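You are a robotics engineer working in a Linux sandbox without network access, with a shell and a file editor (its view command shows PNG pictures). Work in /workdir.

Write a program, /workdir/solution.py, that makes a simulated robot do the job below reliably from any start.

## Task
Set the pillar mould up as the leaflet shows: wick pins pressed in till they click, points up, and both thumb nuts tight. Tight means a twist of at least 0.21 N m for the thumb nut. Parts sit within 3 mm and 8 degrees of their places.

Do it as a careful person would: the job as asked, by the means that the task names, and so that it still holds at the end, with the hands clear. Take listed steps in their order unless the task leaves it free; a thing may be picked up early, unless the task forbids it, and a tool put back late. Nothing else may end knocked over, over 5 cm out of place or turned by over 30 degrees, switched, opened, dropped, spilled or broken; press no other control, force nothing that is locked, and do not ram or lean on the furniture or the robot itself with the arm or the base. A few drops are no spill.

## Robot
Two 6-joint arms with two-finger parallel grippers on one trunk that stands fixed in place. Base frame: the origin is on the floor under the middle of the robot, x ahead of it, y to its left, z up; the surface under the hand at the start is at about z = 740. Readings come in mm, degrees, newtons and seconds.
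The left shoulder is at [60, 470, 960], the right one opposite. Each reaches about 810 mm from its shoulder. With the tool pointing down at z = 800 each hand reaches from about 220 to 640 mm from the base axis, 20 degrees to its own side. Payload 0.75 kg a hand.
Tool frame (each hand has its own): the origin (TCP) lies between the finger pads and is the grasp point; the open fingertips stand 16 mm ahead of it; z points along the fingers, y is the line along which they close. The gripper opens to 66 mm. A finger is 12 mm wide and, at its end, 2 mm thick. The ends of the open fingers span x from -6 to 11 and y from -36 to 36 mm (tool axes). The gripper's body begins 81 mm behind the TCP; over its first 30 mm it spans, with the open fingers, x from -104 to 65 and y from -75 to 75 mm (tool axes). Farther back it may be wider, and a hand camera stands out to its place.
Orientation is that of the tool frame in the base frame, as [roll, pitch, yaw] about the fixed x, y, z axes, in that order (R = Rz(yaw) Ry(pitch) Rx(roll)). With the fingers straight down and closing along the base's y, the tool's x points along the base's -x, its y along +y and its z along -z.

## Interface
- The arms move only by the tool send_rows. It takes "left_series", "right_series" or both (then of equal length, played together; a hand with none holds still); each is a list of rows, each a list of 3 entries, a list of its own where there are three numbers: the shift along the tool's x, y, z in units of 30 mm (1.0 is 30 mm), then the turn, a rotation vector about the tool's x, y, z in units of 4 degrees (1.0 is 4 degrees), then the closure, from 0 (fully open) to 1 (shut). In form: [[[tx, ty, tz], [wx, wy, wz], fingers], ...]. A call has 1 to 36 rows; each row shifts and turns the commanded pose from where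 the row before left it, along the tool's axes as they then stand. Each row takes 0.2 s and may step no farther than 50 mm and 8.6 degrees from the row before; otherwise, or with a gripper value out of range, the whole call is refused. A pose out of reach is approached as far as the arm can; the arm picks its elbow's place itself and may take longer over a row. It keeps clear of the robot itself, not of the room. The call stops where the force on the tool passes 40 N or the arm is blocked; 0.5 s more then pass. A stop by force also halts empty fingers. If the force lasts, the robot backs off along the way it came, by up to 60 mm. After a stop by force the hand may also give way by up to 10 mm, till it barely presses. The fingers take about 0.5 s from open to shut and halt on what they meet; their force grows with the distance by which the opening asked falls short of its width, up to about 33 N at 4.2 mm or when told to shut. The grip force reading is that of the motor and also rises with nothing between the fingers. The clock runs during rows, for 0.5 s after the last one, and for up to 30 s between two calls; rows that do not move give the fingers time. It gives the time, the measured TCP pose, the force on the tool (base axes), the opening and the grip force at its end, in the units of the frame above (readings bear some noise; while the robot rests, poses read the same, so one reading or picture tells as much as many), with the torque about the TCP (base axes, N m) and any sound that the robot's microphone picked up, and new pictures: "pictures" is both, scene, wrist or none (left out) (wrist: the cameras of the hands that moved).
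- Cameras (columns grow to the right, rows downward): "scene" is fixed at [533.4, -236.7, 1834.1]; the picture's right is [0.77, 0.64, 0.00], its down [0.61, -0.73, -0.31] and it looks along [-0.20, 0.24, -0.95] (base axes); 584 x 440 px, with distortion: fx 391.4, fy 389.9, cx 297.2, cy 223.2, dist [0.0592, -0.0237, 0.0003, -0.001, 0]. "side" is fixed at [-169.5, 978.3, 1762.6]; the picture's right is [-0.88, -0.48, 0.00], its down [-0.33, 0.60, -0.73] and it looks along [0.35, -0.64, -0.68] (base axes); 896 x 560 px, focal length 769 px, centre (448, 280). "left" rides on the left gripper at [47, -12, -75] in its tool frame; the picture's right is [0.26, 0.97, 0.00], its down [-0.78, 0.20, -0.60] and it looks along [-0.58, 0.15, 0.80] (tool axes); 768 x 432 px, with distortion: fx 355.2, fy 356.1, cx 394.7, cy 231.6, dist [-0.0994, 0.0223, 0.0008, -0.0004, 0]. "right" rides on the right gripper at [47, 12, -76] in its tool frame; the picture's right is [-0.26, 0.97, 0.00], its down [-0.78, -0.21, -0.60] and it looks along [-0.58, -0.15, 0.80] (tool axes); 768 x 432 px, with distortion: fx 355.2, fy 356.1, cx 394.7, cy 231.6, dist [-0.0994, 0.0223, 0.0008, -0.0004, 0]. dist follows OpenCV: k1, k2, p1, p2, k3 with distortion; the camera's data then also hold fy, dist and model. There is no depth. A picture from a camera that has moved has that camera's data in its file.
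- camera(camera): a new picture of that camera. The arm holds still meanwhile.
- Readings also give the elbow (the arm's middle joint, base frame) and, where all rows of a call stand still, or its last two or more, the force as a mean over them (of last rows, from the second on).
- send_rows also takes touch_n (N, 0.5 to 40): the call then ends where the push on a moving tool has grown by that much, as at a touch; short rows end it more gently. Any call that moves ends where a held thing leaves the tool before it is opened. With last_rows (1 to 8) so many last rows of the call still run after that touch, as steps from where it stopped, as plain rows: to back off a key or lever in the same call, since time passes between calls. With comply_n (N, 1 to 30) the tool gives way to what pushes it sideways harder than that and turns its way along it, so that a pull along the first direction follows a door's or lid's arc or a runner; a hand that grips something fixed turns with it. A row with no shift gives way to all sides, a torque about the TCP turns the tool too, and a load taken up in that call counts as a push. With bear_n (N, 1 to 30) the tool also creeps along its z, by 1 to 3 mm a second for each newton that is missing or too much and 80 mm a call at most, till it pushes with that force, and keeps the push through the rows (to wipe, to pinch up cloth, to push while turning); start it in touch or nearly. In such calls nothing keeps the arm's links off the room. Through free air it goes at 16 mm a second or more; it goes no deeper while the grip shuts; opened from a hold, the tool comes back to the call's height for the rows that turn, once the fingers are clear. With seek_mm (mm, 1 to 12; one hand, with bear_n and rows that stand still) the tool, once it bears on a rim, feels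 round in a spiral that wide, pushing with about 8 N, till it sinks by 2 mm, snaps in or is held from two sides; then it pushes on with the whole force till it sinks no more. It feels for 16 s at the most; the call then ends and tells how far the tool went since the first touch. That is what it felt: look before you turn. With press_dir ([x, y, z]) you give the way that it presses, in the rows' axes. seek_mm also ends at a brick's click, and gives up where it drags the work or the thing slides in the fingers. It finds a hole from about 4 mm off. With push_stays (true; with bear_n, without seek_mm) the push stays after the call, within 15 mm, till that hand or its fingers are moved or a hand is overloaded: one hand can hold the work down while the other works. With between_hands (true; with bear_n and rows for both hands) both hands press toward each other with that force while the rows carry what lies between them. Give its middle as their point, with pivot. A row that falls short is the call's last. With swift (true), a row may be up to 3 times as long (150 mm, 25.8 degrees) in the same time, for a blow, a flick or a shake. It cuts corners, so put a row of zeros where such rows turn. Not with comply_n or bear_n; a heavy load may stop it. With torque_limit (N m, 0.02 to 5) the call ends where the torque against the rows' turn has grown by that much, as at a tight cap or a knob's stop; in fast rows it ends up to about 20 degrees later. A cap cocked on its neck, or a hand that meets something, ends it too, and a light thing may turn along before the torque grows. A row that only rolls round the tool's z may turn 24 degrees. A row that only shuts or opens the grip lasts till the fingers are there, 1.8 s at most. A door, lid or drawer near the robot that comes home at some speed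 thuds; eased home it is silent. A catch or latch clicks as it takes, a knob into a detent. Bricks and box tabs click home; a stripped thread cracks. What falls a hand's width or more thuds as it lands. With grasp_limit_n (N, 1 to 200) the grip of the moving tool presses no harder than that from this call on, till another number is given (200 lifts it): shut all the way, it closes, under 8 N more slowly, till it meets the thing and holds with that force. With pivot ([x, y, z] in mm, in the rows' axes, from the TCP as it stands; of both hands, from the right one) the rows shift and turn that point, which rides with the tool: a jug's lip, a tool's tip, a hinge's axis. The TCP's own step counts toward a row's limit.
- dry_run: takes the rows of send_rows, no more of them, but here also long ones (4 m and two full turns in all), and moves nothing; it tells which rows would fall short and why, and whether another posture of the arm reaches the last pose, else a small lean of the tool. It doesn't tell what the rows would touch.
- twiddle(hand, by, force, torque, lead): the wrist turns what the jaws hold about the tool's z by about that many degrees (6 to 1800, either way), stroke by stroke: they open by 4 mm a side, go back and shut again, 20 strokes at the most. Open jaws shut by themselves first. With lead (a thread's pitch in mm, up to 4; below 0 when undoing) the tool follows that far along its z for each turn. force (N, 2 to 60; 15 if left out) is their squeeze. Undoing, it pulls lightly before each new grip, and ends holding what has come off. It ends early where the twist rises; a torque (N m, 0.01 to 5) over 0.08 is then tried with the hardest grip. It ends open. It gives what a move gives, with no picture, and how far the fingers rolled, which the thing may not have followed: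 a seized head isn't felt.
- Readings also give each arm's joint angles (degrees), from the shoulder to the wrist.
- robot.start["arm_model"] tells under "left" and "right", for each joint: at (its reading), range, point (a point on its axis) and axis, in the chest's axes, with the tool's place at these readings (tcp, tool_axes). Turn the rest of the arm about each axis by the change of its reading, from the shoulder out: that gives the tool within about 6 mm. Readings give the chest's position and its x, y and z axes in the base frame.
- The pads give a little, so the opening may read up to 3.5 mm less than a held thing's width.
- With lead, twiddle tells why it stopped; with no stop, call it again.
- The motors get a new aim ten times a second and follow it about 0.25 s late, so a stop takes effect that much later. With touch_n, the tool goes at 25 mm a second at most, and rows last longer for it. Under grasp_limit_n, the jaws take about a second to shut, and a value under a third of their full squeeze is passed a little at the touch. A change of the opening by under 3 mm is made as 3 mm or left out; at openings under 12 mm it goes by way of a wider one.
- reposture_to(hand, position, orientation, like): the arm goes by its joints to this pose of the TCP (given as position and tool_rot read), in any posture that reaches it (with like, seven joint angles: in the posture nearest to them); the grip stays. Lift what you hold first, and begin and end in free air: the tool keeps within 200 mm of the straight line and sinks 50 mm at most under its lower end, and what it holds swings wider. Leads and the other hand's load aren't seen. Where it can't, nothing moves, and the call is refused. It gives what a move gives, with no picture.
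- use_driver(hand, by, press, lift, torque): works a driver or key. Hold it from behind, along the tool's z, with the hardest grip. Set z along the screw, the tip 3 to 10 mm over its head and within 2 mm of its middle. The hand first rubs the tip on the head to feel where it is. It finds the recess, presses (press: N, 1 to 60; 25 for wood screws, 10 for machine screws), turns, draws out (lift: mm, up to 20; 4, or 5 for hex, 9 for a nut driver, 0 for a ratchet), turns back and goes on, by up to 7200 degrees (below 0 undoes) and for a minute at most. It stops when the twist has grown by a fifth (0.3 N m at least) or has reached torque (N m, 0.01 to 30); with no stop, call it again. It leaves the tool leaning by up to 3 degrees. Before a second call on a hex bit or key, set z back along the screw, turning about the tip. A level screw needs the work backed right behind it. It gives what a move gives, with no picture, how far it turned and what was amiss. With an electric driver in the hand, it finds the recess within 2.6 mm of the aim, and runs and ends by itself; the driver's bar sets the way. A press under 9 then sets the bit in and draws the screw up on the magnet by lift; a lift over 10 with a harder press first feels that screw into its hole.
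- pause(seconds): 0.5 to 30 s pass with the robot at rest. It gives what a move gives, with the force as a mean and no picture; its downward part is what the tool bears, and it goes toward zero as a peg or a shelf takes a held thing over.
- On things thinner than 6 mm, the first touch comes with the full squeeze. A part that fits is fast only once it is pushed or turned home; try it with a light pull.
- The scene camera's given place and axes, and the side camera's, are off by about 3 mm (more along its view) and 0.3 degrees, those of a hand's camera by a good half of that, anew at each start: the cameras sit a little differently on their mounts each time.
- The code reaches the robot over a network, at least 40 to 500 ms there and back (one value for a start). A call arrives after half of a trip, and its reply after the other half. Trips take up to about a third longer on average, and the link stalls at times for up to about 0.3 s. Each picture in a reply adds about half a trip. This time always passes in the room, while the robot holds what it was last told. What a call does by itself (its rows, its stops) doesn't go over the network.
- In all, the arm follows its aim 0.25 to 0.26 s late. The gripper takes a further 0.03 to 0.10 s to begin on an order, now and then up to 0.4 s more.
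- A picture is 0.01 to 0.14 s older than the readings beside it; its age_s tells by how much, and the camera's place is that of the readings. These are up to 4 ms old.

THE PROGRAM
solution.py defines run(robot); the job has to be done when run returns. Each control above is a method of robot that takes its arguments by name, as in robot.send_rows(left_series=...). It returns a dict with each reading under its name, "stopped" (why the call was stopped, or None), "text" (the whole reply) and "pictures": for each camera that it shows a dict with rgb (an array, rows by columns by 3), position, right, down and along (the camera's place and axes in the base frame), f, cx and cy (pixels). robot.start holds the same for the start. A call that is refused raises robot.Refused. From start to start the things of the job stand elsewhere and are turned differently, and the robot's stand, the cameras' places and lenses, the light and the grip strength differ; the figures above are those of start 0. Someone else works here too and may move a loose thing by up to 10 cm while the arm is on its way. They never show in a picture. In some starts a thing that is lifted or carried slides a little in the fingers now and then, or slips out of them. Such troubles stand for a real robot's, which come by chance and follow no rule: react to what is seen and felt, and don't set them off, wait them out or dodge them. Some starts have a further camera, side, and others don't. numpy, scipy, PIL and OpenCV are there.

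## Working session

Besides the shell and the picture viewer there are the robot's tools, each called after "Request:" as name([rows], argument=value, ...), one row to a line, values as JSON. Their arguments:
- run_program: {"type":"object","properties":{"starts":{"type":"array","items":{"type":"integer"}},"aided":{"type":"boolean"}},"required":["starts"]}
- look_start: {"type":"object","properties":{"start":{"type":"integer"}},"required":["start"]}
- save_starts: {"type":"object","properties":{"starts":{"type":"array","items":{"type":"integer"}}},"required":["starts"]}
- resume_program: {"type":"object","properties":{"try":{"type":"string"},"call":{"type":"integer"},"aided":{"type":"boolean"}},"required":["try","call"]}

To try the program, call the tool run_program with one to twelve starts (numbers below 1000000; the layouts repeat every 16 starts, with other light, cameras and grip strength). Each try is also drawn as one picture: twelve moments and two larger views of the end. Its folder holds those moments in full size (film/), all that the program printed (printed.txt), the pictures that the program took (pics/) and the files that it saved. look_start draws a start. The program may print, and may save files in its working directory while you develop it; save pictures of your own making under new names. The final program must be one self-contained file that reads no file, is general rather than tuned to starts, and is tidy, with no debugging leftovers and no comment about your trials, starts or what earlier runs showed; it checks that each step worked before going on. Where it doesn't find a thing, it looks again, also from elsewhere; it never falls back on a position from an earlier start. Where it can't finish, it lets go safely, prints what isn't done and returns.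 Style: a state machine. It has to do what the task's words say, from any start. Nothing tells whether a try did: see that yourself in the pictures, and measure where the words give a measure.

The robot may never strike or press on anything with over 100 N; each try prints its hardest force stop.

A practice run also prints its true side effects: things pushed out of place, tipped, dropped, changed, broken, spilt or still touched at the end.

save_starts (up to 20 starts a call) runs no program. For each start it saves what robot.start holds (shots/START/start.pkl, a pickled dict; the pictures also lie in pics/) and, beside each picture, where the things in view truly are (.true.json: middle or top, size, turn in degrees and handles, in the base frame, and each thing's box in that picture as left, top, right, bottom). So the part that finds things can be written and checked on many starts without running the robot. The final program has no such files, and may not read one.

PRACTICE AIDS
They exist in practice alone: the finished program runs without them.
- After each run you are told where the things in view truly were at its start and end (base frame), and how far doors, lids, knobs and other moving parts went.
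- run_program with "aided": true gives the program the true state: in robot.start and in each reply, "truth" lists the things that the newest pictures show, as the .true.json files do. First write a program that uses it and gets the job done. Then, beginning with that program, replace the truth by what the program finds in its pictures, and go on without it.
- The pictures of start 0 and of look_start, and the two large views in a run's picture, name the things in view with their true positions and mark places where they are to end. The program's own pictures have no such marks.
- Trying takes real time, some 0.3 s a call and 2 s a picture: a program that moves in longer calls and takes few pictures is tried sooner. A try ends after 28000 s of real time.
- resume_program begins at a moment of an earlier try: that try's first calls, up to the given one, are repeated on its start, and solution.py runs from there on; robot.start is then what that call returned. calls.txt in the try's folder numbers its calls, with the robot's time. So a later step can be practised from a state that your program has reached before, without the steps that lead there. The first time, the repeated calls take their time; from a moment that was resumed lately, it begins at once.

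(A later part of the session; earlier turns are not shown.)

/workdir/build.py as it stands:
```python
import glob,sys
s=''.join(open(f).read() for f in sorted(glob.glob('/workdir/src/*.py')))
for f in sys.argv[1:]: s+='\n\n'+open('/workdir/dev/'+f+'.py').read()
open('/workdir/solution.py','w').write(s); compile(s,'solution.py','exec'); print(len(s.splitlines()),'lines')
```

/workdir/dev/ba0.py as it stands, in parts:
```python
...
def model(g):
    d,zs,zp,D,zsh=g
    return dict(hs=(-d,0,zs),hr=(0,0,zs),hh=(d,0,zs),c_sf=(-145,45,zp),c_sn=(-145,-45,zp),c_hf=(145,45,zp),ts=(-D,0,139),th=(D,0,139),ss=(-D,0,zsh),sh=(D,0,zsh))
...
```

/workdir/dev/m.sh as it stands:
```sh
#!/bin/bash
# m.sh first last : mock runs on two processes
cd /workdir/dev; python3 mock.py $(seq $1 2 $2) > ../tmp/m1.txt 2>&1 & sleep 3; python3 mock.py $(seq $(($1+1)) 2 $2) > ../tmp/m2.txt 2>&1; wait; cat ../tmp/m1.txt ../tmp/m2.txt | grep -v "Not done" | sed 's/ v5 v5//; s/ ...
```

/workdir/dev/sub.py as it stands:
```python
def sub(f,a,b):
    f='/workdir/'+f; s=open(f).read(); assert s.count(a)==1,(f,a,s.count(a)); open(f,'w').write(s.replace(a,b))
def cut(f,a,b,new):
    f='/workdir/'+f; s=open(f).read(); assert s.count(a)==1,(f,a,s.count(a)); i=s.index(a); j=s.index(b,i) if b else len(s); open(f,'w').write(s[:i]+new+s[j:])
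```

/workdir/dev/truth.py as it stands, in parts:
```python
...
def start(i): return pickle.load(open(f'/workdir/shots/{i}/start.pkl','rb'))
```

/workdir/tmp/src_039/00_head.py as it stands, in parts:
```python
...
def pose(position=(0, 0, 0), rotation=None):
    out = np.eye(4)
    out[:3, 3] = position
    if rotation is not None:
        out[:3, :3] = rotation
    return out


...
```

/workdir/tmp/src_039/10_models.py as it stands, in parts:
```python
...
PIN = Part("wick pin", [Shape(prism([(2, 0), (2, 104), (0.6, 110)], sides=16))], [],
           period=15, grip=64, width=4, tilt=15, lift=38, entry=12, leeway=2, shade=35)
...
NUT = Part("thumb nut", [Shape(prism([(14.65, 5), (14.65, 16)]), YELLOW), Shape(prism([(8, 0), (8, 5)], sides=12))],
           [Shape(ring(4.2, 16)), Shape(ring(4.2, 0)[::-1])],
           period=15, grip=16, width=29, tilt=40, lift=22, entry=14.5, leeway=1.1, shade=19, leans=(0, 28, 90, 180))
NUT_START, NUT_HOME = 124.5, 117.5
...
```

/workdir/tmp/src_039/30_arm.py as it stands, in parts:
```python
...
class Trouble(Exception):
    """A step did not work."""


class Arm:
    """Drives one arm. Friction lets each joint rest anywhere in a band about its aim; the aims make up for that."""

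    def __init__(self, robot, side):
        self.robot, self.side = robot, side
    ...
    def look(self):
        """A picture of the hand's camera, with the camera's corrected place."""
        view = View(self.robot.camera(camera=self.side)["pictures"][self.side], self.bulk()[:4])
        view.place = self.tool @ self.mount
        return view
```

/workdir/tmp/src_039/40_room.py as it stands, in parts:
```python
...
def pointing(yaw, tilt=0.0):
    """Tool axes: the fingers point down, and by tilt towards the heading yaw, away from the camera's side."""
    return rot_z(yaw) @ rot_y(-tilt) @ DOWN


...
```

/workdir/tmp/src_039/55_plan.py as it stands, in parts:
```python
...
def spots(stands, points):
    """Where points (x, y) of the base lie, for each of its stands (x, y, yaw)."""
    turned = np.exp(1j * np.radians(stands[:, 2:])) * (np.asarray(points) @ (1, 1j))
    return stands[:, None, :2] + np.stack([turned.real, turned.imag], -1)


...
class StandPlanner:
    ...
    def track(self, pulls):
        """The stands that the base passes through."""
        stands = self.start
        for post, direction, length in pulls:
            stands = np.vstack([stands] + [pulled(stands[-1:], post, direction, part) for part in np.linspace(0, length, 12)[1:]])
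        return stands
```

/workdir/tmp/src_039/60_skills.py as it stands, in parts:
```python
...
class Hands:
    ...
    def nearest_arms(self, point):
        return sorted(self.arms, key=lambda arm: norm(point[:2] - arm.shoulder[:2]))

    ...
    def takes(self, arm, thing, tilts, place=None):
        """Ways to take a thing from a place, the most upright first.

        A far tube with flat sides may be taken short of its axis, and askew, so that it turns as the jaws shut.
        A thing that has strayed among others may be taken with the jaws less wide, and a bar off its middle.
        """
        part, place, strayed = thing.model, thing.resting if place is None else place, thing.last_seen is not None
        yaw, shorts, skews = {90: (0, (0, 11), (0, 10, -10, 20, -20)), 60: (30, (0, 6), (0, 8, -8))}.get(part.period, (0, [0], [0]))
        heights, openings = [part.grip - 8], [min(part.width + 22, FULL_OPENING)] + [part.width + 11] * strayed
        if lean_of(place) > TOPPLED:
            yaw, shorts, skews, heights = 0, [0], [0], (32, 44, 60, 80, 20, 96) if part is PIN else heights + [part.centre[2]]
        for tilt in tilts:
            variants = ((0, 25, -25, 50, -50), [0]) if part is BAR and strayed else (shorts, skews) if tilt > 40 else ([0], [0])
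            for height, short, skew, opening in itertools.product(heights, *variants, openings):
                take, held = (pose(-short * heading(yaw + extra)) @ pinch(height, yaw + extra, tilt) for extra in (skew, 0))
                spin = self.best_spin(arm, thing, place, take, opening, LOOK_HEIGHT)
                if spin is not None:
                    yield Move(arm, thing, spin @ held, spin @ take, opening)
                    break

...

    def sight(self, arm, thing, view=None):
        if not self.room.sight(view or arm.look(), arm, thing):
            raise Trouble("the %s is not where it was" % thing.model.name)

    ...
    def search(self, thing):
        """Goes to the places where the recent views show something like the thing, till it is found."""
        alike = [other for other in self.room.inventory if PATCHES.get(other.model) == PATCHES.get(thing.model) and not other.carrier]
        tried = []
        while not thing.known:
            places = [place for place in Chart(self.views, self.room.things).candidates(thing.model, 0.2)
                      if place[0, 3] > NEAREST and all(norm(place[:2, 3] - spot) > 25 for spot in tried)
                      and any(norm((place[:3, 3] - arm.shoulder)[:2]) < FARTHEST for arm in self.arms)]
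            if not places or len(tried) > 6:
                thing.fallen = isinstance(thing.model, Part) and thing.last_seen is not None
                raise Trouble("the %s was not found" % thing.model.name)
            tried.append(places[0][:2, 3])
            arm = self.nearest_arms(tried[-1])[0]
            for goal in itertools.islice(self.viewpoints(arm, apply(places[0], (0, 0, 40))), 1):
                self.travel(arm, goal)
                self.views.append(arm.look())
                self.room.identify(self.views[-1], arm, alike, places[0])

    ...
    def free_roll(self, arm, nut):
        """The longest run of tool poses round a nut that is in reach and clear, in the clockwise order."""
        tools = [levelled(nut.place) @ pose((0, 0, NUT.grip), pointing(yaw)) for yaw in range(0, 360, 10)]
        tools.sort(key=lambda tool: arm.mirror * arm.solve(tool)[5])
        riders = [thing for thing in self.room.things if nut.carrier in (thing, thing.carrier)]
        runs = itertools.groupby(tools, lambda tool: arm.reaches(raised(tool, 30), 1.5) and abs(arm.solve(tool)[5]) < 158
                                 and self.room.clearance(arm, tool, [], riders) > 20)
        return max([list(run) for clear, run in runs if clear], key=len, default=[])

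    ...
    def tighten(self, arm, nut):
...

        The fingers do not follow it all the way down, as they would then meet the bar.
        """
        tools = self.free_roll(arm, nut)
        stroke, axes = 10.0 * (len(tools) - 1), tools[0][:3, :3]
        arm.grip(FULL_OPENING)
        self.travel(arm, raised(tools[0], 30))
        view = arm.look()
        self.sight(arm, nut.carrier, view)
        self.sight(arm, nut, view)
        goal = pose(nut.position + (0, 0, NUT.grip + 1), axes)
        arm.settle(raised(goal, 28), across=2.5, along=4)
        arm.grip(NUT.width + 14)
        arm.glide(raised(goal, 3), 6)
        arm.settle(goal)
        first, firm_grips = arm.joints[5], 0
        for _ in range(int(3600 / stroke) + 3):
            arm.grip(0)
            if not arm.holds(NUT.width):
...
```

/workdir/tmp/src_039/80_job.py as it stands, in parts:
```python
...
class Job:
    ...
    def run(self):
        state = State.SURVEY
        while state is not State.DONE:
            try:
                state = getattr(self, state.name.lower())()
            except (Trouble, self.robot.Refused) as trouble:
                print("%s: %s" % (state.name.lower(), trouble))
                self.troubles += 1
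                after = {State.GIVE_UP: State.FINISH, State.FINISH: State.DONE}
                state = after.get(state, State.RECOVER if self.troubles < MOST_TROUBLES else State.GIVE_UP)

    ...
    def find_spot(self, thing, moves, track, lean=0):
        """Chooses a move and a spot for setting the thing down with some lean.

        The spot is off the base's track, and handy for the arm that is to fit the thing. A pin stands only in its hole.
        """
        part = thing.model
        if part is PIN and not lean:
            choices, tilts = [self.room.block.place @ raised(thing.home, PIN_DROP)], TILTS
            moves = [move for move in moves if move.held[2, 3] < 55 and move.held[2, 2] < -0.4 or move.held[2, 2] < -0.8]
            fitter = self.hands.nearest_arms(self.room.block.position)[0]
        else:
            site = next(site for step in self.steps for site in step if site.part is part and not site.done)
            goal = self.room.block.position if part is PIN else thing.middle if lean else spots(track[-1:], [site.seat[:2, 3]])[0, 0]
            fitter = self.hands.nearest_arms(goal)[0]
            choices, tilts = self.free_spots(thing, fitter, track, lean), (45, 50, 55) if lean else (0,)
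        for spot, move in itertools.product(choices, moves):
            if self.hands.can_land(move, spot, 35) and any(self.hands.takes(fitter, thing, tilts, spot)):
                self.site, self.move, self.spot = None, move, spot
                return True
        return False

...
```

```bash
cd /workdir/dev && cat > e1.py <<'EOF'
from sub import *
sub('src/10_models.py','period=15, grip=16, width=29','period=15, grip=12, width=29')
sub('src/60_skills.py','pose((0, 0, NUT.grip), pointing(yaw))','pose((0, 0, NUT.height), pointing(yaw))')
sub('src/60_skills.py','(0, 0, NUT.grip + 1)','(0, 0, NUT.height + 1)')
sub('src/60_skills.py','''            yaw, shorts, skews, heights = 0, [0], [0], (32, 44, 60, 80, 20, 96) if part is PIN else heights + [part.centre[2]]
''','''            yaw, shorts, skews, middle = 0, [0], [0], part.centre[2]
            heights = (32, 44, 60, 80, 20, 96) if part is PIN else heights * (heights[0] > middle) + [middle]
''')
sub('src/60_skills.py','heights * (heights[0] > middle) + [middle]','[height for height in heights if height > middle] + [middle]')
sub('src/80_job.py','''            goal = self.room.block.position if part is PIN else thing.middle if lean else spots(track[-1:], [site.seat[:2, 3]])[0, 0]
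            fitter = self.hands.nearest_arms(goal)[0]
''','''            goal = thing.middle if lean or thing.fallen else spots(track[-1:], [site.seat[:2, 3]])[0, 0]
            fitter = self.hands.nearest_arms(self.room.block.position if part is PIN else goal)[0]
''')
sub('src/60_skills.py','''    def sight(self, arm, thing, view=None):
        if not self.room.sight(view or arm.look(), arm, thing):''','''    def sight(self, arm, thing, view=None, **how):
        if not self.room.sight(view or arm.look(), arm, thing, **how):''')
sub('src/60_skills.py','''        self.sight(arm, nut.carrier, view)
''','''        self.sight(arm, nut.carrier, view, radius=14, turns=range(-6, 7, 2), pivot=nut.seat)
''')
sub('src/30_arm.py','''    """A step did not work."""

''','''    """A step did not work."""


class Lost(Trouble):
    """A part was looked for all over the table, in vain."""

''')
sub('src/60_skills.py','''            return
        raise Trouble("the %s was not found" % thing.model.name)''','''            return
        raise Lost("the %s was not found" % thing.model.name)''')
sub('src/80_job.py','self.troubles += 1\n','self.troubles += 4 if isinstance(trouble, Lost) else 1\n')
EOF
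python3 e1.py; grep -n "def sweep" -A28 ../src/20_vision.py
```

```text
121:def sweep(view, cam_thing, shapes, covers, radius, turns=(0,), pixels=3.0, frame=np.eye(4)):
122-    """Best pose on a grid of shifts in the x-y plane of a frame on the thing, and of turns about its z."""
123-    best, plane = (-np.inf, cam_thing), (cam_thing @ frame)[:3, :3]
124-    for turn in turns:
125-        start = cam_thing @ frame @ pose(rotation=rot_z(turn)) @ inv(frame)
126-        outline = Outline(view, start, shapes, covers, 4.0)
127-        if len(outline.points) > 160:
128-            outline = Outline(view, start, shapes, covers, len(outline.points) / 35)
129-        if len(outline.points) < 8:
130-            continue
131-        seen = apply(start, outline.points)
132-        step = pixels * np.median(seen[:, 2]) / view.focal[0]
133-        line = np.arange(-np.ceil(radius / step), np.ceil(radius / step) + 1) * step
134-        shifts = box(line, line, [0])
135-        shifts = shifts[np.linalg.norm(shifts, axis=1) <= radius + step / 2]
136-        grid = view.project((seen[:, None] + (shifts @ plane.T)[None]).astype(np.float32))
137-        across = 0.9 * pixels * outline.normals[:, None]
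138-        blur = round(0.45 * pixels, 1)
139-        strength = outline.contrast(view.colours(grid - across, blur) - view.colours(grid + across, blur))
140-        score = (strength / (np.abs(strength) + 20) * view.shows(grid, 0)).sum(0) / (len(seen) + 8)
141-        score *= 1 - 0.15 * (np.linalg.norm(shifts, axis=1) / radius) ** 2
142-        if score.max() > best[0]:
143-            best = (score.max(), pose(plane @ shifts[score.argmax()]) @ start)
144-    return best[1]
145-
146-
147-def fit_outline(view, start, shapes, covers, prior, slack, reaches=(12, 7, 4, 2.5), frame=np.eye(4), faint=5.0):
148-    """Fits the shapes' outline to the picture's edges, from start.
149-
```

```bash
cd /workdir/dev && cat > e1.py <<'EOF'
from sub import *
sub('src/60_skills.py','pivot=nut.seat)','pivot=pose((-nut.seat[0, 3], 0, 0)))')
EOF
python3 e1.py; cat > x_w5.py <<'EOF'
_run=run
def run(robot):
    global WHICH,CHANCE
    WHICH,CHANCE=[('tube|nut',0.45),('bar|nut',0.6)][int(abs(robot.start['pictures']['scene']['position'][0])*10+0.5)%2]
    _run(robot)
EOF
cd ..; python3 build.py x_log; (timeout 570 bash dev/m.sh 0 15)
```

```text
2169 lines
```

```bash
cd /workdir; pgrep -af mock; cat tmp/m1.txt tmp/m2.txt | cut -c1-300; sed -n 1,60p dev/mock.py
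```

```text
0 61s v5 v5 Lpin0 Lpin0 mv Lpin0 Lsqu0 Lrou0 mv Lhex0 P122/-90/210 P-122/-75/210 P-122/0/90 Rbar0 Rwas0 Rwas25 Rnut0 Rnut25 T T OK [281.   5.  82.]
2 57s v5 v5 P122/-60/15 P-122/-15/75 mv Lsqu0>360,360 mv P-122/0/45 Lpin0 Lpin0 mv Lpin0 Lsqu0 Lrou0 Lhex0 P122/-30/180 Rbar0 Rwas0 Rwas20 Rnut0 Rnut20 T T OK [364. -36. -90.]
4 120s v5 v5 P122/-45/90 P-122/-120/120 Lpin0 Lpin0 mv Lpin0 Lrou0 Lhex0 Lsqu40>580,300 mv Lsqu5 P-122/-45/105 P122/30/45 P-122/0/75 P-122/-15/90 Rbar0 Rwas0 Rwas30 Rnut0 Rnut30 T T OK [392. -12.  86.]
6 128s v5 v5 Lsqu0>480,400 Lrou10>600,400 P-122/30/120 P-122/-15/225 Lpin0 Lpin0 Lpin5 Lsqu0 Lrou0 P122/30/120 P122/-15/240 Rhex0 P122/-75/105 P122/15/60 Rbar0 Rwas0 Rwas0 Rnut0 Rnut0 T T OK [ 443. -250. -102.]
8 181s v5 v5 Lhex0>500,460 P-122/0/195 Lpin0 Lpin0 Lpin0 mv Lsqu0 Lrou0 Lhex0 P122/-75/165 P-122/30/60 P-122/-45/30 P-122/15/45 P122/-75/60 P-122/-105/60 P122/30/105 P122/0/75 Rbar0 Rwas0 Rwas30 Rnut0 Rnut30 T T OK [356.   5. -99.]
1 113s v5 v5 Lsqu0>420,420 P122/90/165 P122/15/120 Lpin5 Lpin10 Lpin10 Lsqu0 Lrou0 Rhex0>540,-200 P-122/-15/105 P-122/-15/240 Rhex0 P-122/-30/45 Rbar0 Rwas0 Rwas0 Rnut0 Rnut0 T T OK [ 425. -208.   79.]
3 104s v5 v5 P-122/-30/45 P122/105/150 Lpin0 Lpin0 Lpin0 Lsqu0 Lrou0 Lhex0 P122/90/90 P-122/45/90 P122/75/90 P-122/0/135 Rbar0 Rwas0 Rwas25 Rnut0 Rnut25 T T OK [336.   2.  98.]
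5 76s v5 v5 Lrou0>580,440 P122/-90/45 P122/-90/225 P-122/-90/165 P122/0/105 Lpin0 Lpin0 Lpin0 Lrou0 Lhex0 Lsqu40>600,440 Lsqu0 P-122/0/30 P-122/105/120 P-122/-60/165 P122/75/75 P-122/0/60 Rbar0 Rwas0 Rwas25 Rnut0 Rnut25 T T OK [384. -19.  89.]
7 176s v5 v5 Lsqu0>480,120 P122/-60/45 P-122/-75/150 mv P122/-90/90 P-122/-45/45 P122/-75/45 P-122/60/30 P122/-45/30 P-122/-45/15 P-122/-15/45 P122/-15/30 P-122/0/30 P122/-60/30 P-122/75/30 P-122/0/60 Lpin0 Lpin0 Lpin5 Lsqu0 Lrou0 Lhex15 P122/45/150 Rbar0 Rwas0 Rwas0 Rnut0 Rnut0 T T OK [ 308. -118. 
9 23s v4 v4 mv Lpin0 Lpin0 Lpin0 Lrou0 Lhex0 P122/15/195 Lsqu5 Rbar0 Rwas0 Rwas30 Rnut0 Rnut30 T T OK [315.  36. -83.]
11 45s v5 v5 P-122/30/195 Lpin0 Lpin5 Lpin10 Lsqu0 Lrou0 mv Lhex0 P122/30/210 P-122/120/180 Rbar0 Rwas0 Rwas0 Rnut0 Rnut0 T T OK [378. -81. -46.]
# offline run of the whole job with ideal skills: tests the planning only
from lib import *
import sol
class R:
    start=pickle.load(open('/workdir/shots/0/start.pkl','rb'))
    class Refused(Exception): pass
def follow(s,path,learn=True):
    for j in path:
        if np.any((j<JOINT_RANGE[:,0])|(j>JOINT_RANGE[:,1])): raise Trouble('range %s %s'%(sys._getframe(2).f_code.co_name,j.round()))
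    s.joints=np.array(path[-1]); s.aim=s.joints.copy()
def grip(s,o): s.load=None; s.opening=o or 20
Arm.follow=follow; Arm.grip=grip; Arm.press=lambda s,*a:None; Arm.look=lambda s:None; Arm.holds=lambda s,w:setattr(s,'opening',w) or True
def roll(s,a,*x,**k): s.joints=s.joints+np.r_[np.zeros(5),s.mirror*a]; s.twist=0.5; return False
Arm.roll=roll; Arm.settle=lambda s,g,*a,**k:follow(s,[s.solve(g)]); Arm.line_up=lambda *a:None; Arm.touch_down=lambda s,g,h:follow(s,[s.solve(g)]) or True
Hands.sight=lambda *a,**k:None; Hands.check_hold=lambda *a,**k:None; Hands.click=lambda *a:True; Room.refine=lambda *a:None; Hands.probe=lambda s,a,d:a.settle(d@inv(a.hold)) or 5
def sight(s,view,arm,th,**k):
    if 'pivot' in k: th.place=th.place@k['pivot']@pose(np.r_[rng.normal(0,3,2),0],rot_z(rng.normal(0,4)))@inv(k['pivot'])
    return True
Room.sight=sight
def survey(s):
    fill(s.room,[(n,x+rng.normal(0,2),y+rng.normal(0,2),z,a+rng.normal(0,1)) for n,x,y,z,a in LAYOUTS[N]]); s.base=s.room.of(BASE)[0]; s.room.bounds[0]=(EDGES[N],-550); s.room.bounds[1,1]=max(550,s.room.bounds[1,1])
    for a in s.hands.arms: a.offsets=rng.normal(0,1,6)*OFFSET_SPREAD*0.7; a.joints=a.solve(rest_pose(a)); out.append('v%d'%len(list(s.hands.viewpoints(a,s.base.position+(0,0,30)))))
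    return State.CHOOSE
Job.survey=survey; Job.recover=lambda s:State.CHOOSE if s.troubles<5 else State.FINISH; MOVER=True
ch=Job.choose
def choose(s):
    s.choices_left=min(s.choices_left,32)
    loose=[t for t in s.room.of(*TUBES.values()) if not t.carrier]
    if MOVER and loose and rng.uniform()<0.12:
        t=loose[rng.integers(len(loose))]; F=FloorMap(s.room,[o for o in s.room.things if not o.carrier and o is not t])
        for _ in range(20):
            p=pose(rng.uniform(40,100)*heading(rng.uniform(0,360)))@t.place@pose(rotation=rot_z(rng.uniform(-30,30)))
            if F(p[:2,3])>40 and min(norm((p[:3,3]-a.shoulder)[:2]) for a in s.hands.arms)<740: t.put(p); out.append('mv'); break
    r=ch(s)
    if r is State.PULL: out.append('P%d/%d/%d'%s.next_pull)
    if r is State.PICK: out.append(s.move.arm.side[0].upper()+s.move.thing.model.name.replace('wick ','').replace('bridge ','').replace('thumb ','')[:3]+'%d'%round(np.degrees(np.arccos(-s.move.take[2,2])))+('' if s.site else '>%d,%d'%tuple(s.spot[:2,3])))
    if r is State.TIGHTEN: out.append('T')
    return r
Job.choose=choose; sol.print=lambda *a:out.append('\n   !!'+' '.join(a)[:90] if 'is set up' not in a[0] else 'OK')
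if __name__=='__main__':
  for n in map(int,sys.argv[1:]):
    N=n%16; rng=np.random.default_rng(n); out=[]; t0=time.time(); J=Job(R); J.run(); print(n,'%ds'%(time.time()-t0),*out,np.r_[J.base.position[:2],yaw_of(J.base.place)].round(),flush=True)
```

```bash
cd /workdir; python3 build.py x_log x_slip x_w5
```

```text
2197 lines
```

Request:
run_program(starts=[161,162,163,165,169,170,171,172,173,174,175,176], aided=true)

```text
start 161: the program ran to its end; ended at 1213 s after 740 calls; force stops 0; side effects: none; picture: runs/040_start161/film.png
truly, at the start (base frame, mm): mould base middle [536.0, 4.0, 809.0], turned 60.0 degrees; square mould tube middle [433.0, 254.0, 782.0], turned -42.0 degrees; round mould tube middle [527.0, 290.0, 782.0], turned 134.0 degrees; hexagonal mould tube middle [370.0, -103.0, 782.0], turned 150.0 degrees; bridge bar middle [579.0, -401.0, 771.0], turned -115.0 degrees; washer middle [536.0, -292.0, 764.0], turned -115.0 degrees; washer middle [514.0, -341.0, 764.0], turned -115.0 degrees; wick pin middle [640.0, 343.0, 803.0], turned -100.0 degrees; wick pin middle [631.0, 294.0, 803.0], turned -100.0 degrees; wick pin middle [622.0, 245.0, 803.0], turned -100.0 degrees; thumb nut middle [491.0, -390.0, 770.0], turned -115.0 degrees; thumb nut middle [468.0, -439.0, 770.0], turned -115.0 degrees
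truly, at the end (base frame, mm): mould base middle [411.0, -206.0, 809.0], turned 82.0 degrees; square mould tube middle [402.0, -277.0, 800.0], turned -98.0 degrees; round mould tube middle [411.0, -206.0, 800.0], turned 87.0 degrees; hexagonal mould tube middle [421.0, -134.0, 800.0], turned 142.0 degrees; bridge bar middle [411.0, -206.0, 848.0], turned -98.0 degrees; washer middle [395.0, -326.0, 855.0], turned -112.0 degrees; washer middle [427.0, -85.0, 855.0], turned -127.0 degrees; wick pin middle [401.0, -277.0, 814.0], turned 173.0 degrees; wick pin middle [421.0, -135.0, 813.0], turned -42.0 degrees; wick pin middle [411.0, -206.0, 813.0], turned 155.0 degrees; thumb nut middle [395.0, -327.0, 873.0], turned -143.0 degrees; thumb nut middle [427.0, -85.0, 873.0], turned -142.0 degrees; parts board middle [539.0, -382.0, 753.0], turned -115.0 degrees
fit: the square tube slipped out
fit: the hexagonal tube slipped out
fit: the thumb nut slipped out
Not done: tightening, tightening

start 162: the program ran to its end; ended at 1150 s after 480 calls; force stops 0; side effects: mould square on the floor; picture: runs/040_start162/film.png
truly, at the start (base frame, mm): mould base middle [396.0, 19.0, 809.0], turned -79.0 degrees; square mould tube middle [350.0, 318.0, 782.0], turned 143.0 degrees; round mould tube middle [474.0, 443.0, 782.0], turned 93.0 degrees; hexagonal mould tube middle [514.0, 101.0, 782.0], turned 15.0 degrees; bridge bar middle [493.0, -321.0, 771.0], turned -96.0 degrees; washer middle [417.0, -231.0, 764.0], turned -96.0 degrees; washer middle [411.0, -285.0, 764.0], turned -96.0 degrees; wick pin middle [490.0, 342.0, 803.0], turned -77.0 degrees; wick pin middle [502.0, 294.0, 803.0], turned -77.0 degrees; wick pin middle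 [513.0, 245.0, 803.0], turned -77.0 degrees; thumb nut middle [405.0, -339.0, 770.0], turned -96.0 degrees; thumb nut middle [399.0, -392.0, 770.0], turned -96.0 degrees; pin block middle [503.0, 295.0, 757.0], turned -77.0 degrees; parts board middle [448.0, -316.0, 753.0], turned -96.0 degrees
truly, at the end (base frame, mm): mould base middle [379.0, 111.0, 809.0], turned -80.0 degrees; square mould tube middle [-520.0, 281.0, 21.0], turned 170.0 degrees; round mould tube middle [474.0, 443.0, 782.0], turned 93.0 degrees; hexagonal mould tube middle [514.0, 101.0, 782.0], turned 15.0 degrees; bridge bar middle [493.0, -321.0, 771.0], turned -96.0 degrees; washer middle [417.0, -231.0, 764.0], turned -96.0 degrees; washer middle [411.0, -285.0, 764.0], turned -96.0 degrees; wick pin middle [392.0, 40.0, 813.0], turned -155.0 degrees; wick pin middle [378.0, 111.0, 813.0], turned -67.0 degrees; wick pin middle [366.0, 182.0, 813.0], turned 89.0 degrees; thumb nut middle [405.0, -339.0, 770.0], turned -96.0 degrees; thumb nut middle [399.0, -392.0, 770.0], turned -96.0 degrees; parts board middle [448.0, -316.0, 753.0], turned -96.0 degrees; pin block middle [502.0, 294.0, 757.0], turned -76.0 degrees
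fit: the square tube slipped out
search: the square tube was not found
search: the square tube was not found
search: the square tube was not found
Not done: square tube, round tube, hexagonal tube, bridge bar, washer, washer, thumb nut, thumb nut, tightening, tightening

start 163: the program ran to its end; ended at 1361 s after 797 calls; force stops 1, the hardest at 40 N; side effects: none; picture: runs/040_start163/film.png
truly, at the start (base frame, mm): mould base middle [503.0, 67.0, 809.0], turned 24.0 degrees; square mould tube middle [401.0, 316.0, 782.0], turned -86.0 degrees; round mould tube middle [394.0, 244.0, 782.0], turned 160.0 degrees; hexagonal mould tube middle [621.0, 403.0, 782.0], turned 159.0 degrees; bridge bar middle [469.0, -293.0, 771.0], turned -109.0 degrees; washer middle [414.0, -190.0, 764.0], turned -109.0 degrees; washer middle [397.0, -241.0, 764.0], turned -109.0 degrees; wick pin middle [508.0, 403.0, 803.0], turned -78.0 degrees; wick pin middle [519.0, 354.0, 803.0], turned -78.0 degrees; wick pin middle [529.0, 306.0, 803.0], turned -78.0 degrees; thumb nut middle [379.0, -292.0, 770.0], turned -109.0 degrees; thumb nut middle [362.0, -343.0, 770.0], turned -109.0 degrees; pin block middle [520.0, 356.0, 757.0], turned -78.0 degrees; parts board middle [426.0, -279.0, 753.0], turned -109.0 degrees
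truly, at the end (base frame, mm): mould base middle [369.0, 12.0, 809.0], turned 96.0 degrees; square mould tube middle [377.0, -59.0, 800.0], turned -84.0 degrees; round mould tube middle [369.0, 12.0, 800.0], turned 175.0 degrees; hexagonal mould tube middle [361.0, 84.0, 800.0], turned 96.0 degrees; bridge bar middle [369.0, 12.0, 848.0], turned -84.0 degrees; washer middle [383.0, -109.0, 855.0], turned -84.0 degrees; washer middle [356.0, 133.0, 855.0], turned -84.0 degrees; wick pin middle [361.0, 83.0, 813.0], turned 31.0 degrees; wick pin middle [369.0, 12.0, 814.0], turned -81.0 degrees; wick pin middle [377.0, -60.0, 813.0], turned -113.0 degrees; thumb nut middle [382.0, -109.0, 873.0], turned -96.0 degrees; thumb nut middle [356.0, 133.0, 873.0], turned 108.0 degrees; parts board middle [425.0, -280.0, 753.0], turned -108.0 degrees; pin block middle [518.0, 354.0, 757.0], turned -78.0 degrees
fit: the thumb nut slipped out
pick: the right arm was stopped
Not done: tightening, tightening

start 165: the program ran to its end; ended at 1062 s after 671 calls; force stops 0; side effects: none; picture: runs/040_start165/film.png
truly, at the start (base frame, mm): mould base middle [504.0, -36.0, 809.0], turned -178.0 degrees; square mould tube middle [687.0, 214.0, 782.0], turned 17.0 degrees; round mould tube middle [382.0, 150.0, 782.0], turned -36.0 degrees; hexagonal mould tube middle [457.0, 430.0, 782.0], turned 111.0 degrees; bridge bar middle [528.0, -245.0, 771.0], turned -71.0 degrees; washer middle [421.0, -197.0, 764.0], turned -71.0 degrees; washer middle [439.0, -248.0, 764.0], turned -71.0 degrees; wick pin middle [536.0, 317.0, 803.0], turned -85.0 degrees; wick pin middle [540.0, 268.0, 803.0], turned -85.0 degrees; wick pin middle [545.0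, 218.0, 803.0], turned -85.0 degrees; thumb nut middle [457.0, -299.0, 770.0], turned -71.0 degrees; thumb nut middle [475.0, -349.0, 770.0], turned -71.0 degrees; pin block middle [542.0, 269.0, 757.0], turned -85.0 degrees; parts board middle [486.0, -260.0, 753.0], turned -71.0 degrees
truly, at the end (base frame, mm): mould base middle [402.0, 14.0, 809.0], turned 94.0 degrees; square mould tube middle [406.0, -57.0, 800.0], turned 4.0 degrees; round mould tube middle [402.0, 15.0, 800.0], turned -52.0 degrees; hexagonal mould tube middle [397.0, 87.0, 800.0], turned 34.0 degrees; bridge bar middle [402.0, 15.0, 848.0], turned -87.0 degrees; washer middle [409.0, -108.0, 855.0], turned -26.0 degrees; washer middle [395.0, 137.0, 855.0], turned 3.0 degrees; wick pin middle [397.0, 86.0, 813.0], turned 22.0 degrees; wick pin middle [402.0, 14.0, 813.0], turned -73.0 degrees; wick pin middle [406.0, -58.0, 813.0], turned -114.0 degrees; thumb nut middle [409.0, -108.0, 873.0], turned -116.0 degrees; thumb nut middle [394.0, 136.0, 873.0], turned 4.0 degrees
fit: the round tube slipped out
pull: the base is not where it was pulled to
Not done: tightening, tightening

start 169: the program ran to its end; ended at 1418 s after 550 calls; force stops 0; side effects: none; picture: runs/040_start169/film.png
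truly, at the start (base frame, mm): mould base middle [300.0, 229.0, 809.0], turned -92.0 degrees; square mould tube middle [505.0, 158.0, 782.0], turned 72.0 degrees; round mould tube middle [540.0, 518.0, 782.0], turned -49.0 degrees; hexagonal mould tube middle [322.0, 13.0, 782.0], turned -37.0 degrees; bridge bar middle [415.0, -283.0, 771.0], turned -113.0 degrees; washer middle [368.0, -176.0, 764.0], turned -113.0 degrees; washer middle [347.0, -226.0, 764.0], turned -113.0 degrees; wick pin middle [397.0, 274.0, 803.0], turned -82.0 degrees; wick pin middle [404.0, 224.0, 803.0], turned -82.0 degrees; wick pin middle [411.0, 175.0, 803.0], turned -82.0 degrees; thumb nut middle [326.0, -275.0, 770.0], turned -113.0 degrees; thumb nut middle [305.0, -325.0, 770.0], turned -113.0 degrees; parts board middle [374.0, -266.0, 753.0], turned -113.0 degrees; pin block middle [406.0, 225.0, 757.0], turned -82.0 degrees
truly, at the end (base frame, mm): mould base middle [300.0, 229.0, 809.0], turned -92.0 degrees; square mould tube middle [477.0, 189.0, 779.0], turned 79.0 degrees; round mould tube middle [540.0, 518.0, 782.0], turned -49.0 degrees; hexagonal mould tube middle [322.0, 13.0, 782.0], turned -37.0 degrees; bridge bar middle [415.0, -283.0, 771.0], turned -113.0 degrees; washer middle [368.0, -176.0, 764.0], turned -113.0 degrees; washer middle [347.0, -226.0, 764.0], turned -113.0 degrees; wick pin middle [297.0, 156.0, 814.0], turned -136.0 degrees; wick pin middle [299.0, 229.0, 813.0], turned -88.0 degrees; wick pin middle [302.0, 301.0, 813.0], turned 61.0 degrees; thumb nut middle [326.0, -275.0, 770.0], turned -113.0 degrees; thumb nut middle [305.0, -325.0, 770.0], turned -113.0 degrees; parts board middle [374.0, -266.0, 753.0], turned -113.0 degrees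; pin block middle [404.0, 223.0, 757.0], turned -82.0 degrees
fit: the square tube slipped out
pick: the square tube is not where it was
search: the square tube was not found
search: the square tube was not found
search: the square tube was not found
Not done: square tube, round tube, hexagonal tube, bridge bar, washer, washer, thumb nut, thumb nut, tightening, tightening

start 170: the program ran to its end; ended at 1203 s after 643 calls; force stops 0; side effects: none; picture: runs/040_start170/film.png
truly, at the start (base frame, mm): mould base middle [510.0, 24.0, 809.0], turned -111.0 degrees; square mould tube middle [621.0, 367.0, 782.0], turned 70.0 degrees; round mould tube middle [342.0, 195.0, 782.0], turned -104.0 degrees; hexagonal mould tube middle [371.0, -118.0, 782.0], turned 14.0 degrees; bridge bar middle [520.0, -312.0, 771.0], turned -87.0 degrees; washer middle [431.0, -235.0, 764.0], turned -87.0 degrees; washer middle [433.0, -289.0, 764.0], turned -87.0 degrees; wick pin middle [491.0, 371.0, 803.0], turned -124.0 degrees; wick pin middle [463.0, 329.0, 803.0], turned -124.0 degrees; wick pin middle [435.0, 288.0, 803.0], turned -124.0 degrees; thumb nut middle [436.0, -343.0, 770.0], turned -87.0 degrees; thumb nut middle [438.0, -397.0, 770.0], turned -87.0 degrees; parts board middle [475.0, -314.0, 753.0], turned -87.0 degrees; pin block middle [465.0, 329.0, 757.0], turned -124.0 degrees
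truly, at the end (base frame, mm): mould base middle [331.0, -89.0, 809.0], turned -85.0 degrees; square mould tube middle [324.0, -18.0, 800.0], turned -175.0 degrees; round mould tube middle [331.0, -89.0, 800.0], turned 0.0 degrees; hexagonal mould tube middle [338.0, -161.0, 800.0], turned 35.0 degrees; bridge bar middle [331.0, -90.0, 848.0], turned -85.0 degrees; washer middle [320.0, 32.0, 855.0], turned 170.0 degrees; washer middle [342.0, -212.0, 855.0], turned -84.0 degrees; wick pin middle [338.0, -161.0, 813.0], turned 171.0 degrees; wick pin middle [331.0, -89.0, 814.0], turned -91.0 degrees; wick pin middle [325.0, -18.0, 813.0], turned -54.0 degrees; thumb nut middle [342.0, -211.0, 865.0], turned -116.0 degrees; thumb nut middle [320.0, 32.0, 873.0], turned -10.0 degrees; pin block middle [466.0, 327.0, 757.0], turned -123.0 degrees; parts board middle [475.0, -315.0, 753.0], turned -87.0 degrees
fit: the thumb nut slipped out
fit: the thumb nut slipped out
Not done: tightening, tightening

start 171: the program ran to its end; ended at 722 s after 433 calls; force stops 0; side effects: none; picture: runs/040_start171/film.png
truly, at the start (base frame, mm): mould base middle [401.0, -17.0, 809.0], turned -127.0 degrees; square mould tube middle [355.0, 177.0, 782.0], turned -87.0 degrees; round mould tube middle [392.0, 380.0, 782.0], turned 70.0 degrees; hexagonal mould tube middle [523.0, 413.0, 782.0], turned -117.0 degrees; bridge bar middle [450.0, -363.0, 771.0], turned -78.0 degrees; washer middle [350.0, -301.0, 764.0], turned -78.0 degrees; washer middle [361.0, -354.0, 764.0], turned -78.0 degrees; wick pin middle [610.0, 284.0, 803.0], turned -102.0 degrees; wick pin middle [600.0, 235.0, 803.0], turned -102.0 degrees; wick pin middle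 [589.0, 186.0, 803.0], turned -102.0 degrees; thumb nut middle [372.0, -407.0, 770.0], turned -78.0 degrees; thumb nut middle [383.0, -460.0, 770.0], turned -78.0 degrees; leaflet middle [660.0, -171.0, 873.0], turned -85.0 degrees; pin block middle [601.0, 235.0, 757.0], turned -102.0 degrees; parts board middle [406.0, -372.0, 753.0], turned -78.0 degrees
truly, at the end (base frame, mm): mould base middle [375.0, -47.0, 809.0], turned -67.0 degrees; square mould tube middle [346.0, 18.0, 800.0], turned -157.0 degrees; round mould tube middle [375.0, -47.0, 800.0], turned 55.0 degrees; hexagonal mould tube middle [403.0, -113.0, 800.0], turned -6.0 degrees; bridge bar middle [485.0, -252.0, 762.0], turned -79.0 degrees; washer middle [350.0, -301.0, 764.0], turned -78.0 degrees; washer middle [361.0, -354.0, 764.0], turned -78.0 degrees; wick pin middle [375.0, -47.0, 813.0], turned -141.0 degrees; wick pin middle [346.0, 19.0, 813.0], turned 66.0 degrees; wick pin middle [403.0, -113.0, 813.0], turned -96.0 degrees; thumb nut middle [372.0, -407.0, 770.0], turned -78.0 degrees; thumb nut middle [383.0, -460.0, 770.0], turned -78.0 degrees; parts board middle [406.0, -372.0, 753.0], turned -78.0 degrees
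pull: the right arm was stopped
fit: the bridge bar slipped out
pick: the bridge bar is not where it was
pick: the bridge bar is not where it was
pick: the bridge bar is not where it was
pick: the bridge bar is not where it was
pick: the bridge bar is not where it was
pick: the bridge bar is not where it was
pick: the bridge bar is not where it was
pick: the bridge bar is not where it was
pick: the bridge bar is not where it was
Not done: bridge bar, washer, washer, thumb nut, thumb nut, tightening, tightening

start 172: the program ran to its end; ended at 1805 s after 823 calls; force stops 0; side effects: none; picture: runs/040_start172/film.png
truly, at the start (base frame, mm): mould base middle [538.0, -116.0, 809.0], turned 166.0 degrees; square mould tube middle [582.0, 411.0, 782.0], turned 101.0 degrees; round mould tube middle [428.0, 70.0, 782.0], turned 8.0 degrees; hexagonal mould tube middle [375.0, 229.0, 782.0], turned 5.0 degrees; bridge bar middle [591.0, -403.0, 771.0], turned -82.0 degrees; washer middle [496.0, -334.0, 764.0], turned -82.0 degrees; washer middle [503.0, -387.0, 764.0], turned -82.0 degrees; wick pin middle [479.0, 295.0, 803.0], turned -53.0 degrees; wick pin middle [509.0, 255.0, 803.0], turned -53.0 degrees; wick pin middle [539.0, 215.0, 803.0], turned -53.0 degrees; thumb nut middle [511.0, -441.0, 770.0], turned -82.0 degrees; thumb nut middle [518.0, -494.0, 770.0], turned -82.0 degrees; pin block middle [510.0, 257.0, 757.0], turned -53.0 degrees
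truly, at the end (base frame, mm): mould base middle [399.0, -195.0, 809.0], turned 89.0 degrees; square mould tube middle [397.0, -267.0, 800.0], turned -1.0 degrees; round mould tube middle [399.0, -195.0, 800.0], turned -6.0 degrees; hexagonal mould tube middle [401.0, -123.0, 800.0], turned -31.0 degrees; bridge bar middle [531.0, -292.0, 804.0], turned -24.0 degrees; washer middle [496.0, -334.0, 764.0], turned -82.0 degrees; washer middle [503.0, -387.0, 764.0], turned -82.0 degrees; wick pin middle [401.0, -123.0, 813.0], turned 27.0 degrees; wick pin middle [399.0, -195.0, 813.0], turned -91.0 degrees; wick pin middle [397.0, -267.0, 813.0], turned -125.0 degrees; thumb nut middle [511.0, -441.0, 770.0], turned -82.0 degrees; thumb nut middle [518.0, -494.0, 770.0], turned -82.0 degrees; parts board middle [547.0, -409.0, 753.0], turned -82.0 degrees
fit: the bridge bar slipped out
pick: the bridge bar is not where it was
pick: the bridge bar is not where it was
pick: the bridge bar is not where it was
pick: the bridge bar is not where it was
pick: the bridge bar is not where it was
pick: the bridge bar is not where it was
pick: the bridge bar is not where it was
pick: the bridge bar is not where it was
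pick: the bridge bar is not where it was
pick: the bridge bar is not where it was
Not done: bridge bar, washer, washer, thumb nut, thumb nut, tightening, tightening

start 173: the program ran to its end; ended at 1012 s after 566 calls; force stops 0; side effects: none; picture: runs/040_start173/film.png
truly, at the start (base frame, mm): mould base middle [512.0, 83.0, 809.0], turned 104.0 degrees; square mould tube middle [665.0, 533.0, 782.0], turned -32.0 degrees; round mould tube middle [412.0, 504.0, 782.0], turned 151.0 degrees; hexagonal mould tube middle [371.0, 250.0, 782.0], turned 71.0 degrees; bridge bar middle [563.0, -268.0, 771.0], turned -78.0 degrees; washer middle [463.0, -206.0, 764.0], turned -78.0 degrees; washer middle [475.0, -259.0, 764.0], turned -78.0 degrees; wick pin middle [483.0, 396.0, 803.0], turned -100.0 degrees; wick pin middle [475.0, 346.0, 803.0], turned -100.0 degrees; wick pin middle [466.0, 297.0, 803.0], turned -100.0 degrees; thumb nut middle [486.0, -312.0, 770.0], turned -78.0 degrees; thumb nut middle [497.0, -365.0, 770.0], turned -78.0 degrees; pin block middle [476.0, 347.0, 757.0], turned -100.0 degrees; leaflet middle [754.0, 107.0, 873.0], turned -101.0 degrees; parts board middle [519.0, -277.0, 753.0], turned -78.0 degrees
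truly, at the end (base frame, mm): mould base middle [356.0, -171.0, 809.0], turned 86.0 degrees; square mould tube middle [351.0, -242.0, 800.0], turned -4.0 degrees; round mould tube middle [356.0, -171.0, 800.0], turned 90.0 degrees; hexagonal mould tube middle [361.0, -99.0, 800.0], turned 26.0 degrees; bridge bar middle [356.0, -170.0, 848.0], turned -94.0 degrees; washer middle [347.0, -292.0, 855.0], turned -48.0 degrees; washer middle [365.0, -49.0, 855.0], turned -68.0 degrees; wick pin middle [361.0, -99.0, 813.0], turned 1.0 degrees; wick pin middle [356.0, -171.0, 813.0], turned -93.0 degrees; wick pin middle [351.0, -243.0, 813.0], turned -124.0 degrees; thumb nut middle [347.0, -292.0, 873.0], turned -131.0 degrees; thumb nut middle [365.0, -49.0, 873.0], turned -34.0 degrees; pin block middle [479.0, 346.0, 757.0], turned -99.0 degrees
fit: the square tube slipped out
Not done: tightening, tightening

start 174: the program ran to its end; ended at 1587 s after 852 calls; force stops 0; side effects: none; picture: runs/040_start174/film.png
truly, at the start (base frame, mm): mould base middle [314.0, -169.0, 809.0], turned 97.0 degrees; square mould tube middle [434.0, 11.0, 782.0], turned -178.0 degrees; round mould tube middle [563.0, 76.0, 782.0], turned -54.0 degrees; hexagonal mould tube middle [289.0, 329.0, 782.0], turned -97.0 degrees; bridge bar middle [552.0, -330.0, 771.0], turned -99.0 degrees; washer middle [481.0, -237.0, 764.0], turned -99.0 degrees; washer middle [473.0, -290.0, 764.0], turned -99.0 degrees; wick pin middle [537.0, 304.0, 803.0], turned -86.0 degrees; wick pin middle [540.0, 254.0, 803.0], turned -86.0 degrees; wick pin middle [543.0, 204.0, 803.0], turned -86.0 degrees; thumb nut middle [464.0, -343.0, 770.0], turned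 -99.0 degrees; thumb nut middle [456.0, -397.0, 770.0], turned -99.0 degrees; parts board middle [508.0, -323.0, 753.0], turned -99.0 degrees; leaflet middle [746.0, -153.0, 873.0], turned -94.0 degrees; pin block middle [542.0, 255.0, 757.0], turned -86.0 degrees
truly, at the end (base frame, mm): mould base middle [316.0, -137.0, 809.0], turned 92.0 degrees; square mould tube middle [318.0, -208.0, 800.0], turned -178.0 degrees; round mould tube middle [316.0, -137.0, 800.0], turned -100.0 degrees; hexagonal mould tube middle [314.0, -64.0, 800.0], turned -148.0 degrees; bridge bar middle [317.0, -136.0, 848.0], turned -88.0 degrees; washer middle [320.0, -259.0, 855.0], turned -88.0 degrees; washer middle [312.0, -15.0, 855.0], turned -73.0 degrees; wick pin middle [314.0, -65.0, 813.0], turned 46.0 degrees; wick pin middle [316.0, -137.0, 813.0], turned -81.0 degrees; wick pin middle [319.0, -209.0, 813.0], turned -129.0 degrees; thumb nut middle [320.0, -259.0, 873.0], turned -12.0 degrees; thumb nut middle [313.0, -15.0, 873.0], turned -13.0 degrees; parts board middle [509.0, -322.0, 753.0], turned -100.0 degrees
pick: the round tube is not where it was
pick: the round tube is not where it was
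fit: the bridge bar slipped out
fit: the thumb nut slipped out
fit: the thumb nut slipped out
pick: the thumb nut is not where it was
pick: the thumb nut is not where it was
pick: the thumb nut is not where it was
pick: the thumb nut is not where it was
Not done: tightening, tightening

start 175: the program ran to its end; ended at 1023 s after 638 calls; force stops 0; side effects: none; picture: runs/040_start175/film.png
truly, at the start (base frame, mm): mould base middle [353.0, 91.0, 809.0], turned -74.0 degrees; square mould tube middle [554.0, 524.0, 782.0], turned 88.0 degrees; round mould tube middle [686.0, 318.0, 782.0], turned -11.0 degrees; hexagonal mould tube middle [560.0, 175.0, 782.0], turned 160.0 degrees; bridge bar middle [542.0, -216.0, 771.0], turned -103.0 degrees; washer middle [478.0, -118.0, 764.0], turned -103.0 degrees; washer middle [465.0, -171.0, 764.0], turned -103.0 degrees; wick pin middle [455.0, 380.0, 803.0], turned -107.0 degrees; wick pin middle [440.0, 332.0, 803.0], turned -107.0 degrees; thumb nut middle [453.0, -223.0, 770.0], turned -103.0 degrees; thumb nut middle [440.0, -276.0, 770.0], turned -103.0 degrees; pin block middle [457.0, 380.0, 757.0], turned -107.0 degrees; parts board middle [498.0, -206.0, 753.0], turned -103.0 degrees
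truly, at the end (base frame, mm): mould base middle [321.0, -106.0, 809.0], turned -95.0 degrees; square mould tube middle [328.0, -34.0, 800.0], turned -5.0 degrees; round mould tube middle [321.0, -106.0, 800.0], turned -68.0 degrees; hexagonal mould tube middle [314.0, -178.0, 800.0], turned 145.0 degrees; bridge bar middle [321.0, -106.0, 848.0], turned -95.0 degrees; washer middle [332.0, 16.0, 855.0], turned -95.0 degrees; washer middle [310.0, -227.0, 855.0], turned -110.0 degrees; wick pin middle [314.0, -177.0, 813.0], turned 160.0 degrees; wick pin middle [321.0, -106.0, 813.0], turned 126.0 degrees; wick pin middle [327.0, -34.0, 813.0], turned 74.0 degrees; thumb nut middle [332.0, 16.0, 873.0], turned 99.0 degrees; thumb nut middle [309.0, -227.0, 873.0], turned -95.0 degrees; pin block middle [454.0, 379.0, 757.0], turned -107.0 degrees
pick: the hexagonal tube is not where it was
fit: the bridge bar slipped out
fit: the thumb nut slipped out
Not done: tightening, tightening

start 176: the program ran to its end; ended at 1293 s after 811 calls; force stops 8, the hardest at 58 N; side effects: none; picture: runs/040_start176/film.png
truly, at the start (base frame, mm): mould base middle [379.0, 114.0, 809.0], turned 172.0 degrees; square mould tube middle [425.0, 449.0, 782.0], turned -119.0 degrees; round mould tube middle [298.0, 496.0, 782.0], turned -5.0 degrees; hexagonal mould tube middle [295.0, 298.0, 782.0], turned -42.0 degrees; bridge bar middle [421.0, -274.0, 771.0], turned -112.0 degrees; washer middle [372.0, -168.0, 764.0], turned -112.0 degrees; washer middle [352.0, -218.0, 764.0], turned -112.0 degrees; wick pin middle [509.0, 378.0, 803.0], turned -93.0 degrees; wick pin middle [507.0, 328.0, 803.0], turned -93.0 degrees; wick pin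 middle [504.0, 278.0, 803.0], turned -93.0 degrees; thumb nut middle [332.0, -268.0, 770.0], turned -112.0 degrees; thumb nut middle [312.0, -318.0, 770.0], turned -112.0 degrees; parts board middle [379.0, -258.0, 753.0], turned -112.0 degrees; pin block middle [508.0, 329.0, 757.0], turned -93.0 degrees; leaflet middle [657.0, 67.0, 873.0], turned -91.0 degrees
truly, at the end (base frame, mm): mould base middle [275.0, -8.0, 809.0], turned -99.0 degrees; square mould tube middle [286.0, 63.0, 800.0], turned -9.0 degrees; round mould tube middle [275.0, -8.0, 800.0], turned 46.0 degrees; hexagonal mould tube middle [264.0, -78.0, 800.0], turned 21.0 degrees; bridge bar middle [275.0, -8.0, 848.0], turned -99.0 degrees; washer middle [255.0, -128.0, 855.0], turned -115.0 degrees; washer middle [294.0, 113.0, 855.0], turned -69.0 degrees; wick pin middle [263.0, -79.0, 814.0], turned 160.0 degrees; wick pin middle [275.0, -8.0, 813.0], turned 18.0 degrees; wick pin middle [287.0, 63.0, 813.0], turned 37.0 degrees; thumb nut middle [255.0, -128.0, 873.0], turned -84.0 degrees; thumb nut middle [294.0, 112.0, 873.0], turned -153.0 degrees; parts board middle [379.0, -256.0, 753.0], turned -113.0 degrees; pin block middle [506.0, 329.0, 757.0], turned -93.0 degrees
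fit: the thumb nut slipped out
pick: the right arm was stopped
pick: the right arm was stopped
pick: the right arm was stopped
pick: the right arm was stopped
pick: the right arm was stopped
pick: the right arm was stopped
pick: the right arm was stopped
pick: the right arm was stopped
Not done: tightening, tightening
```

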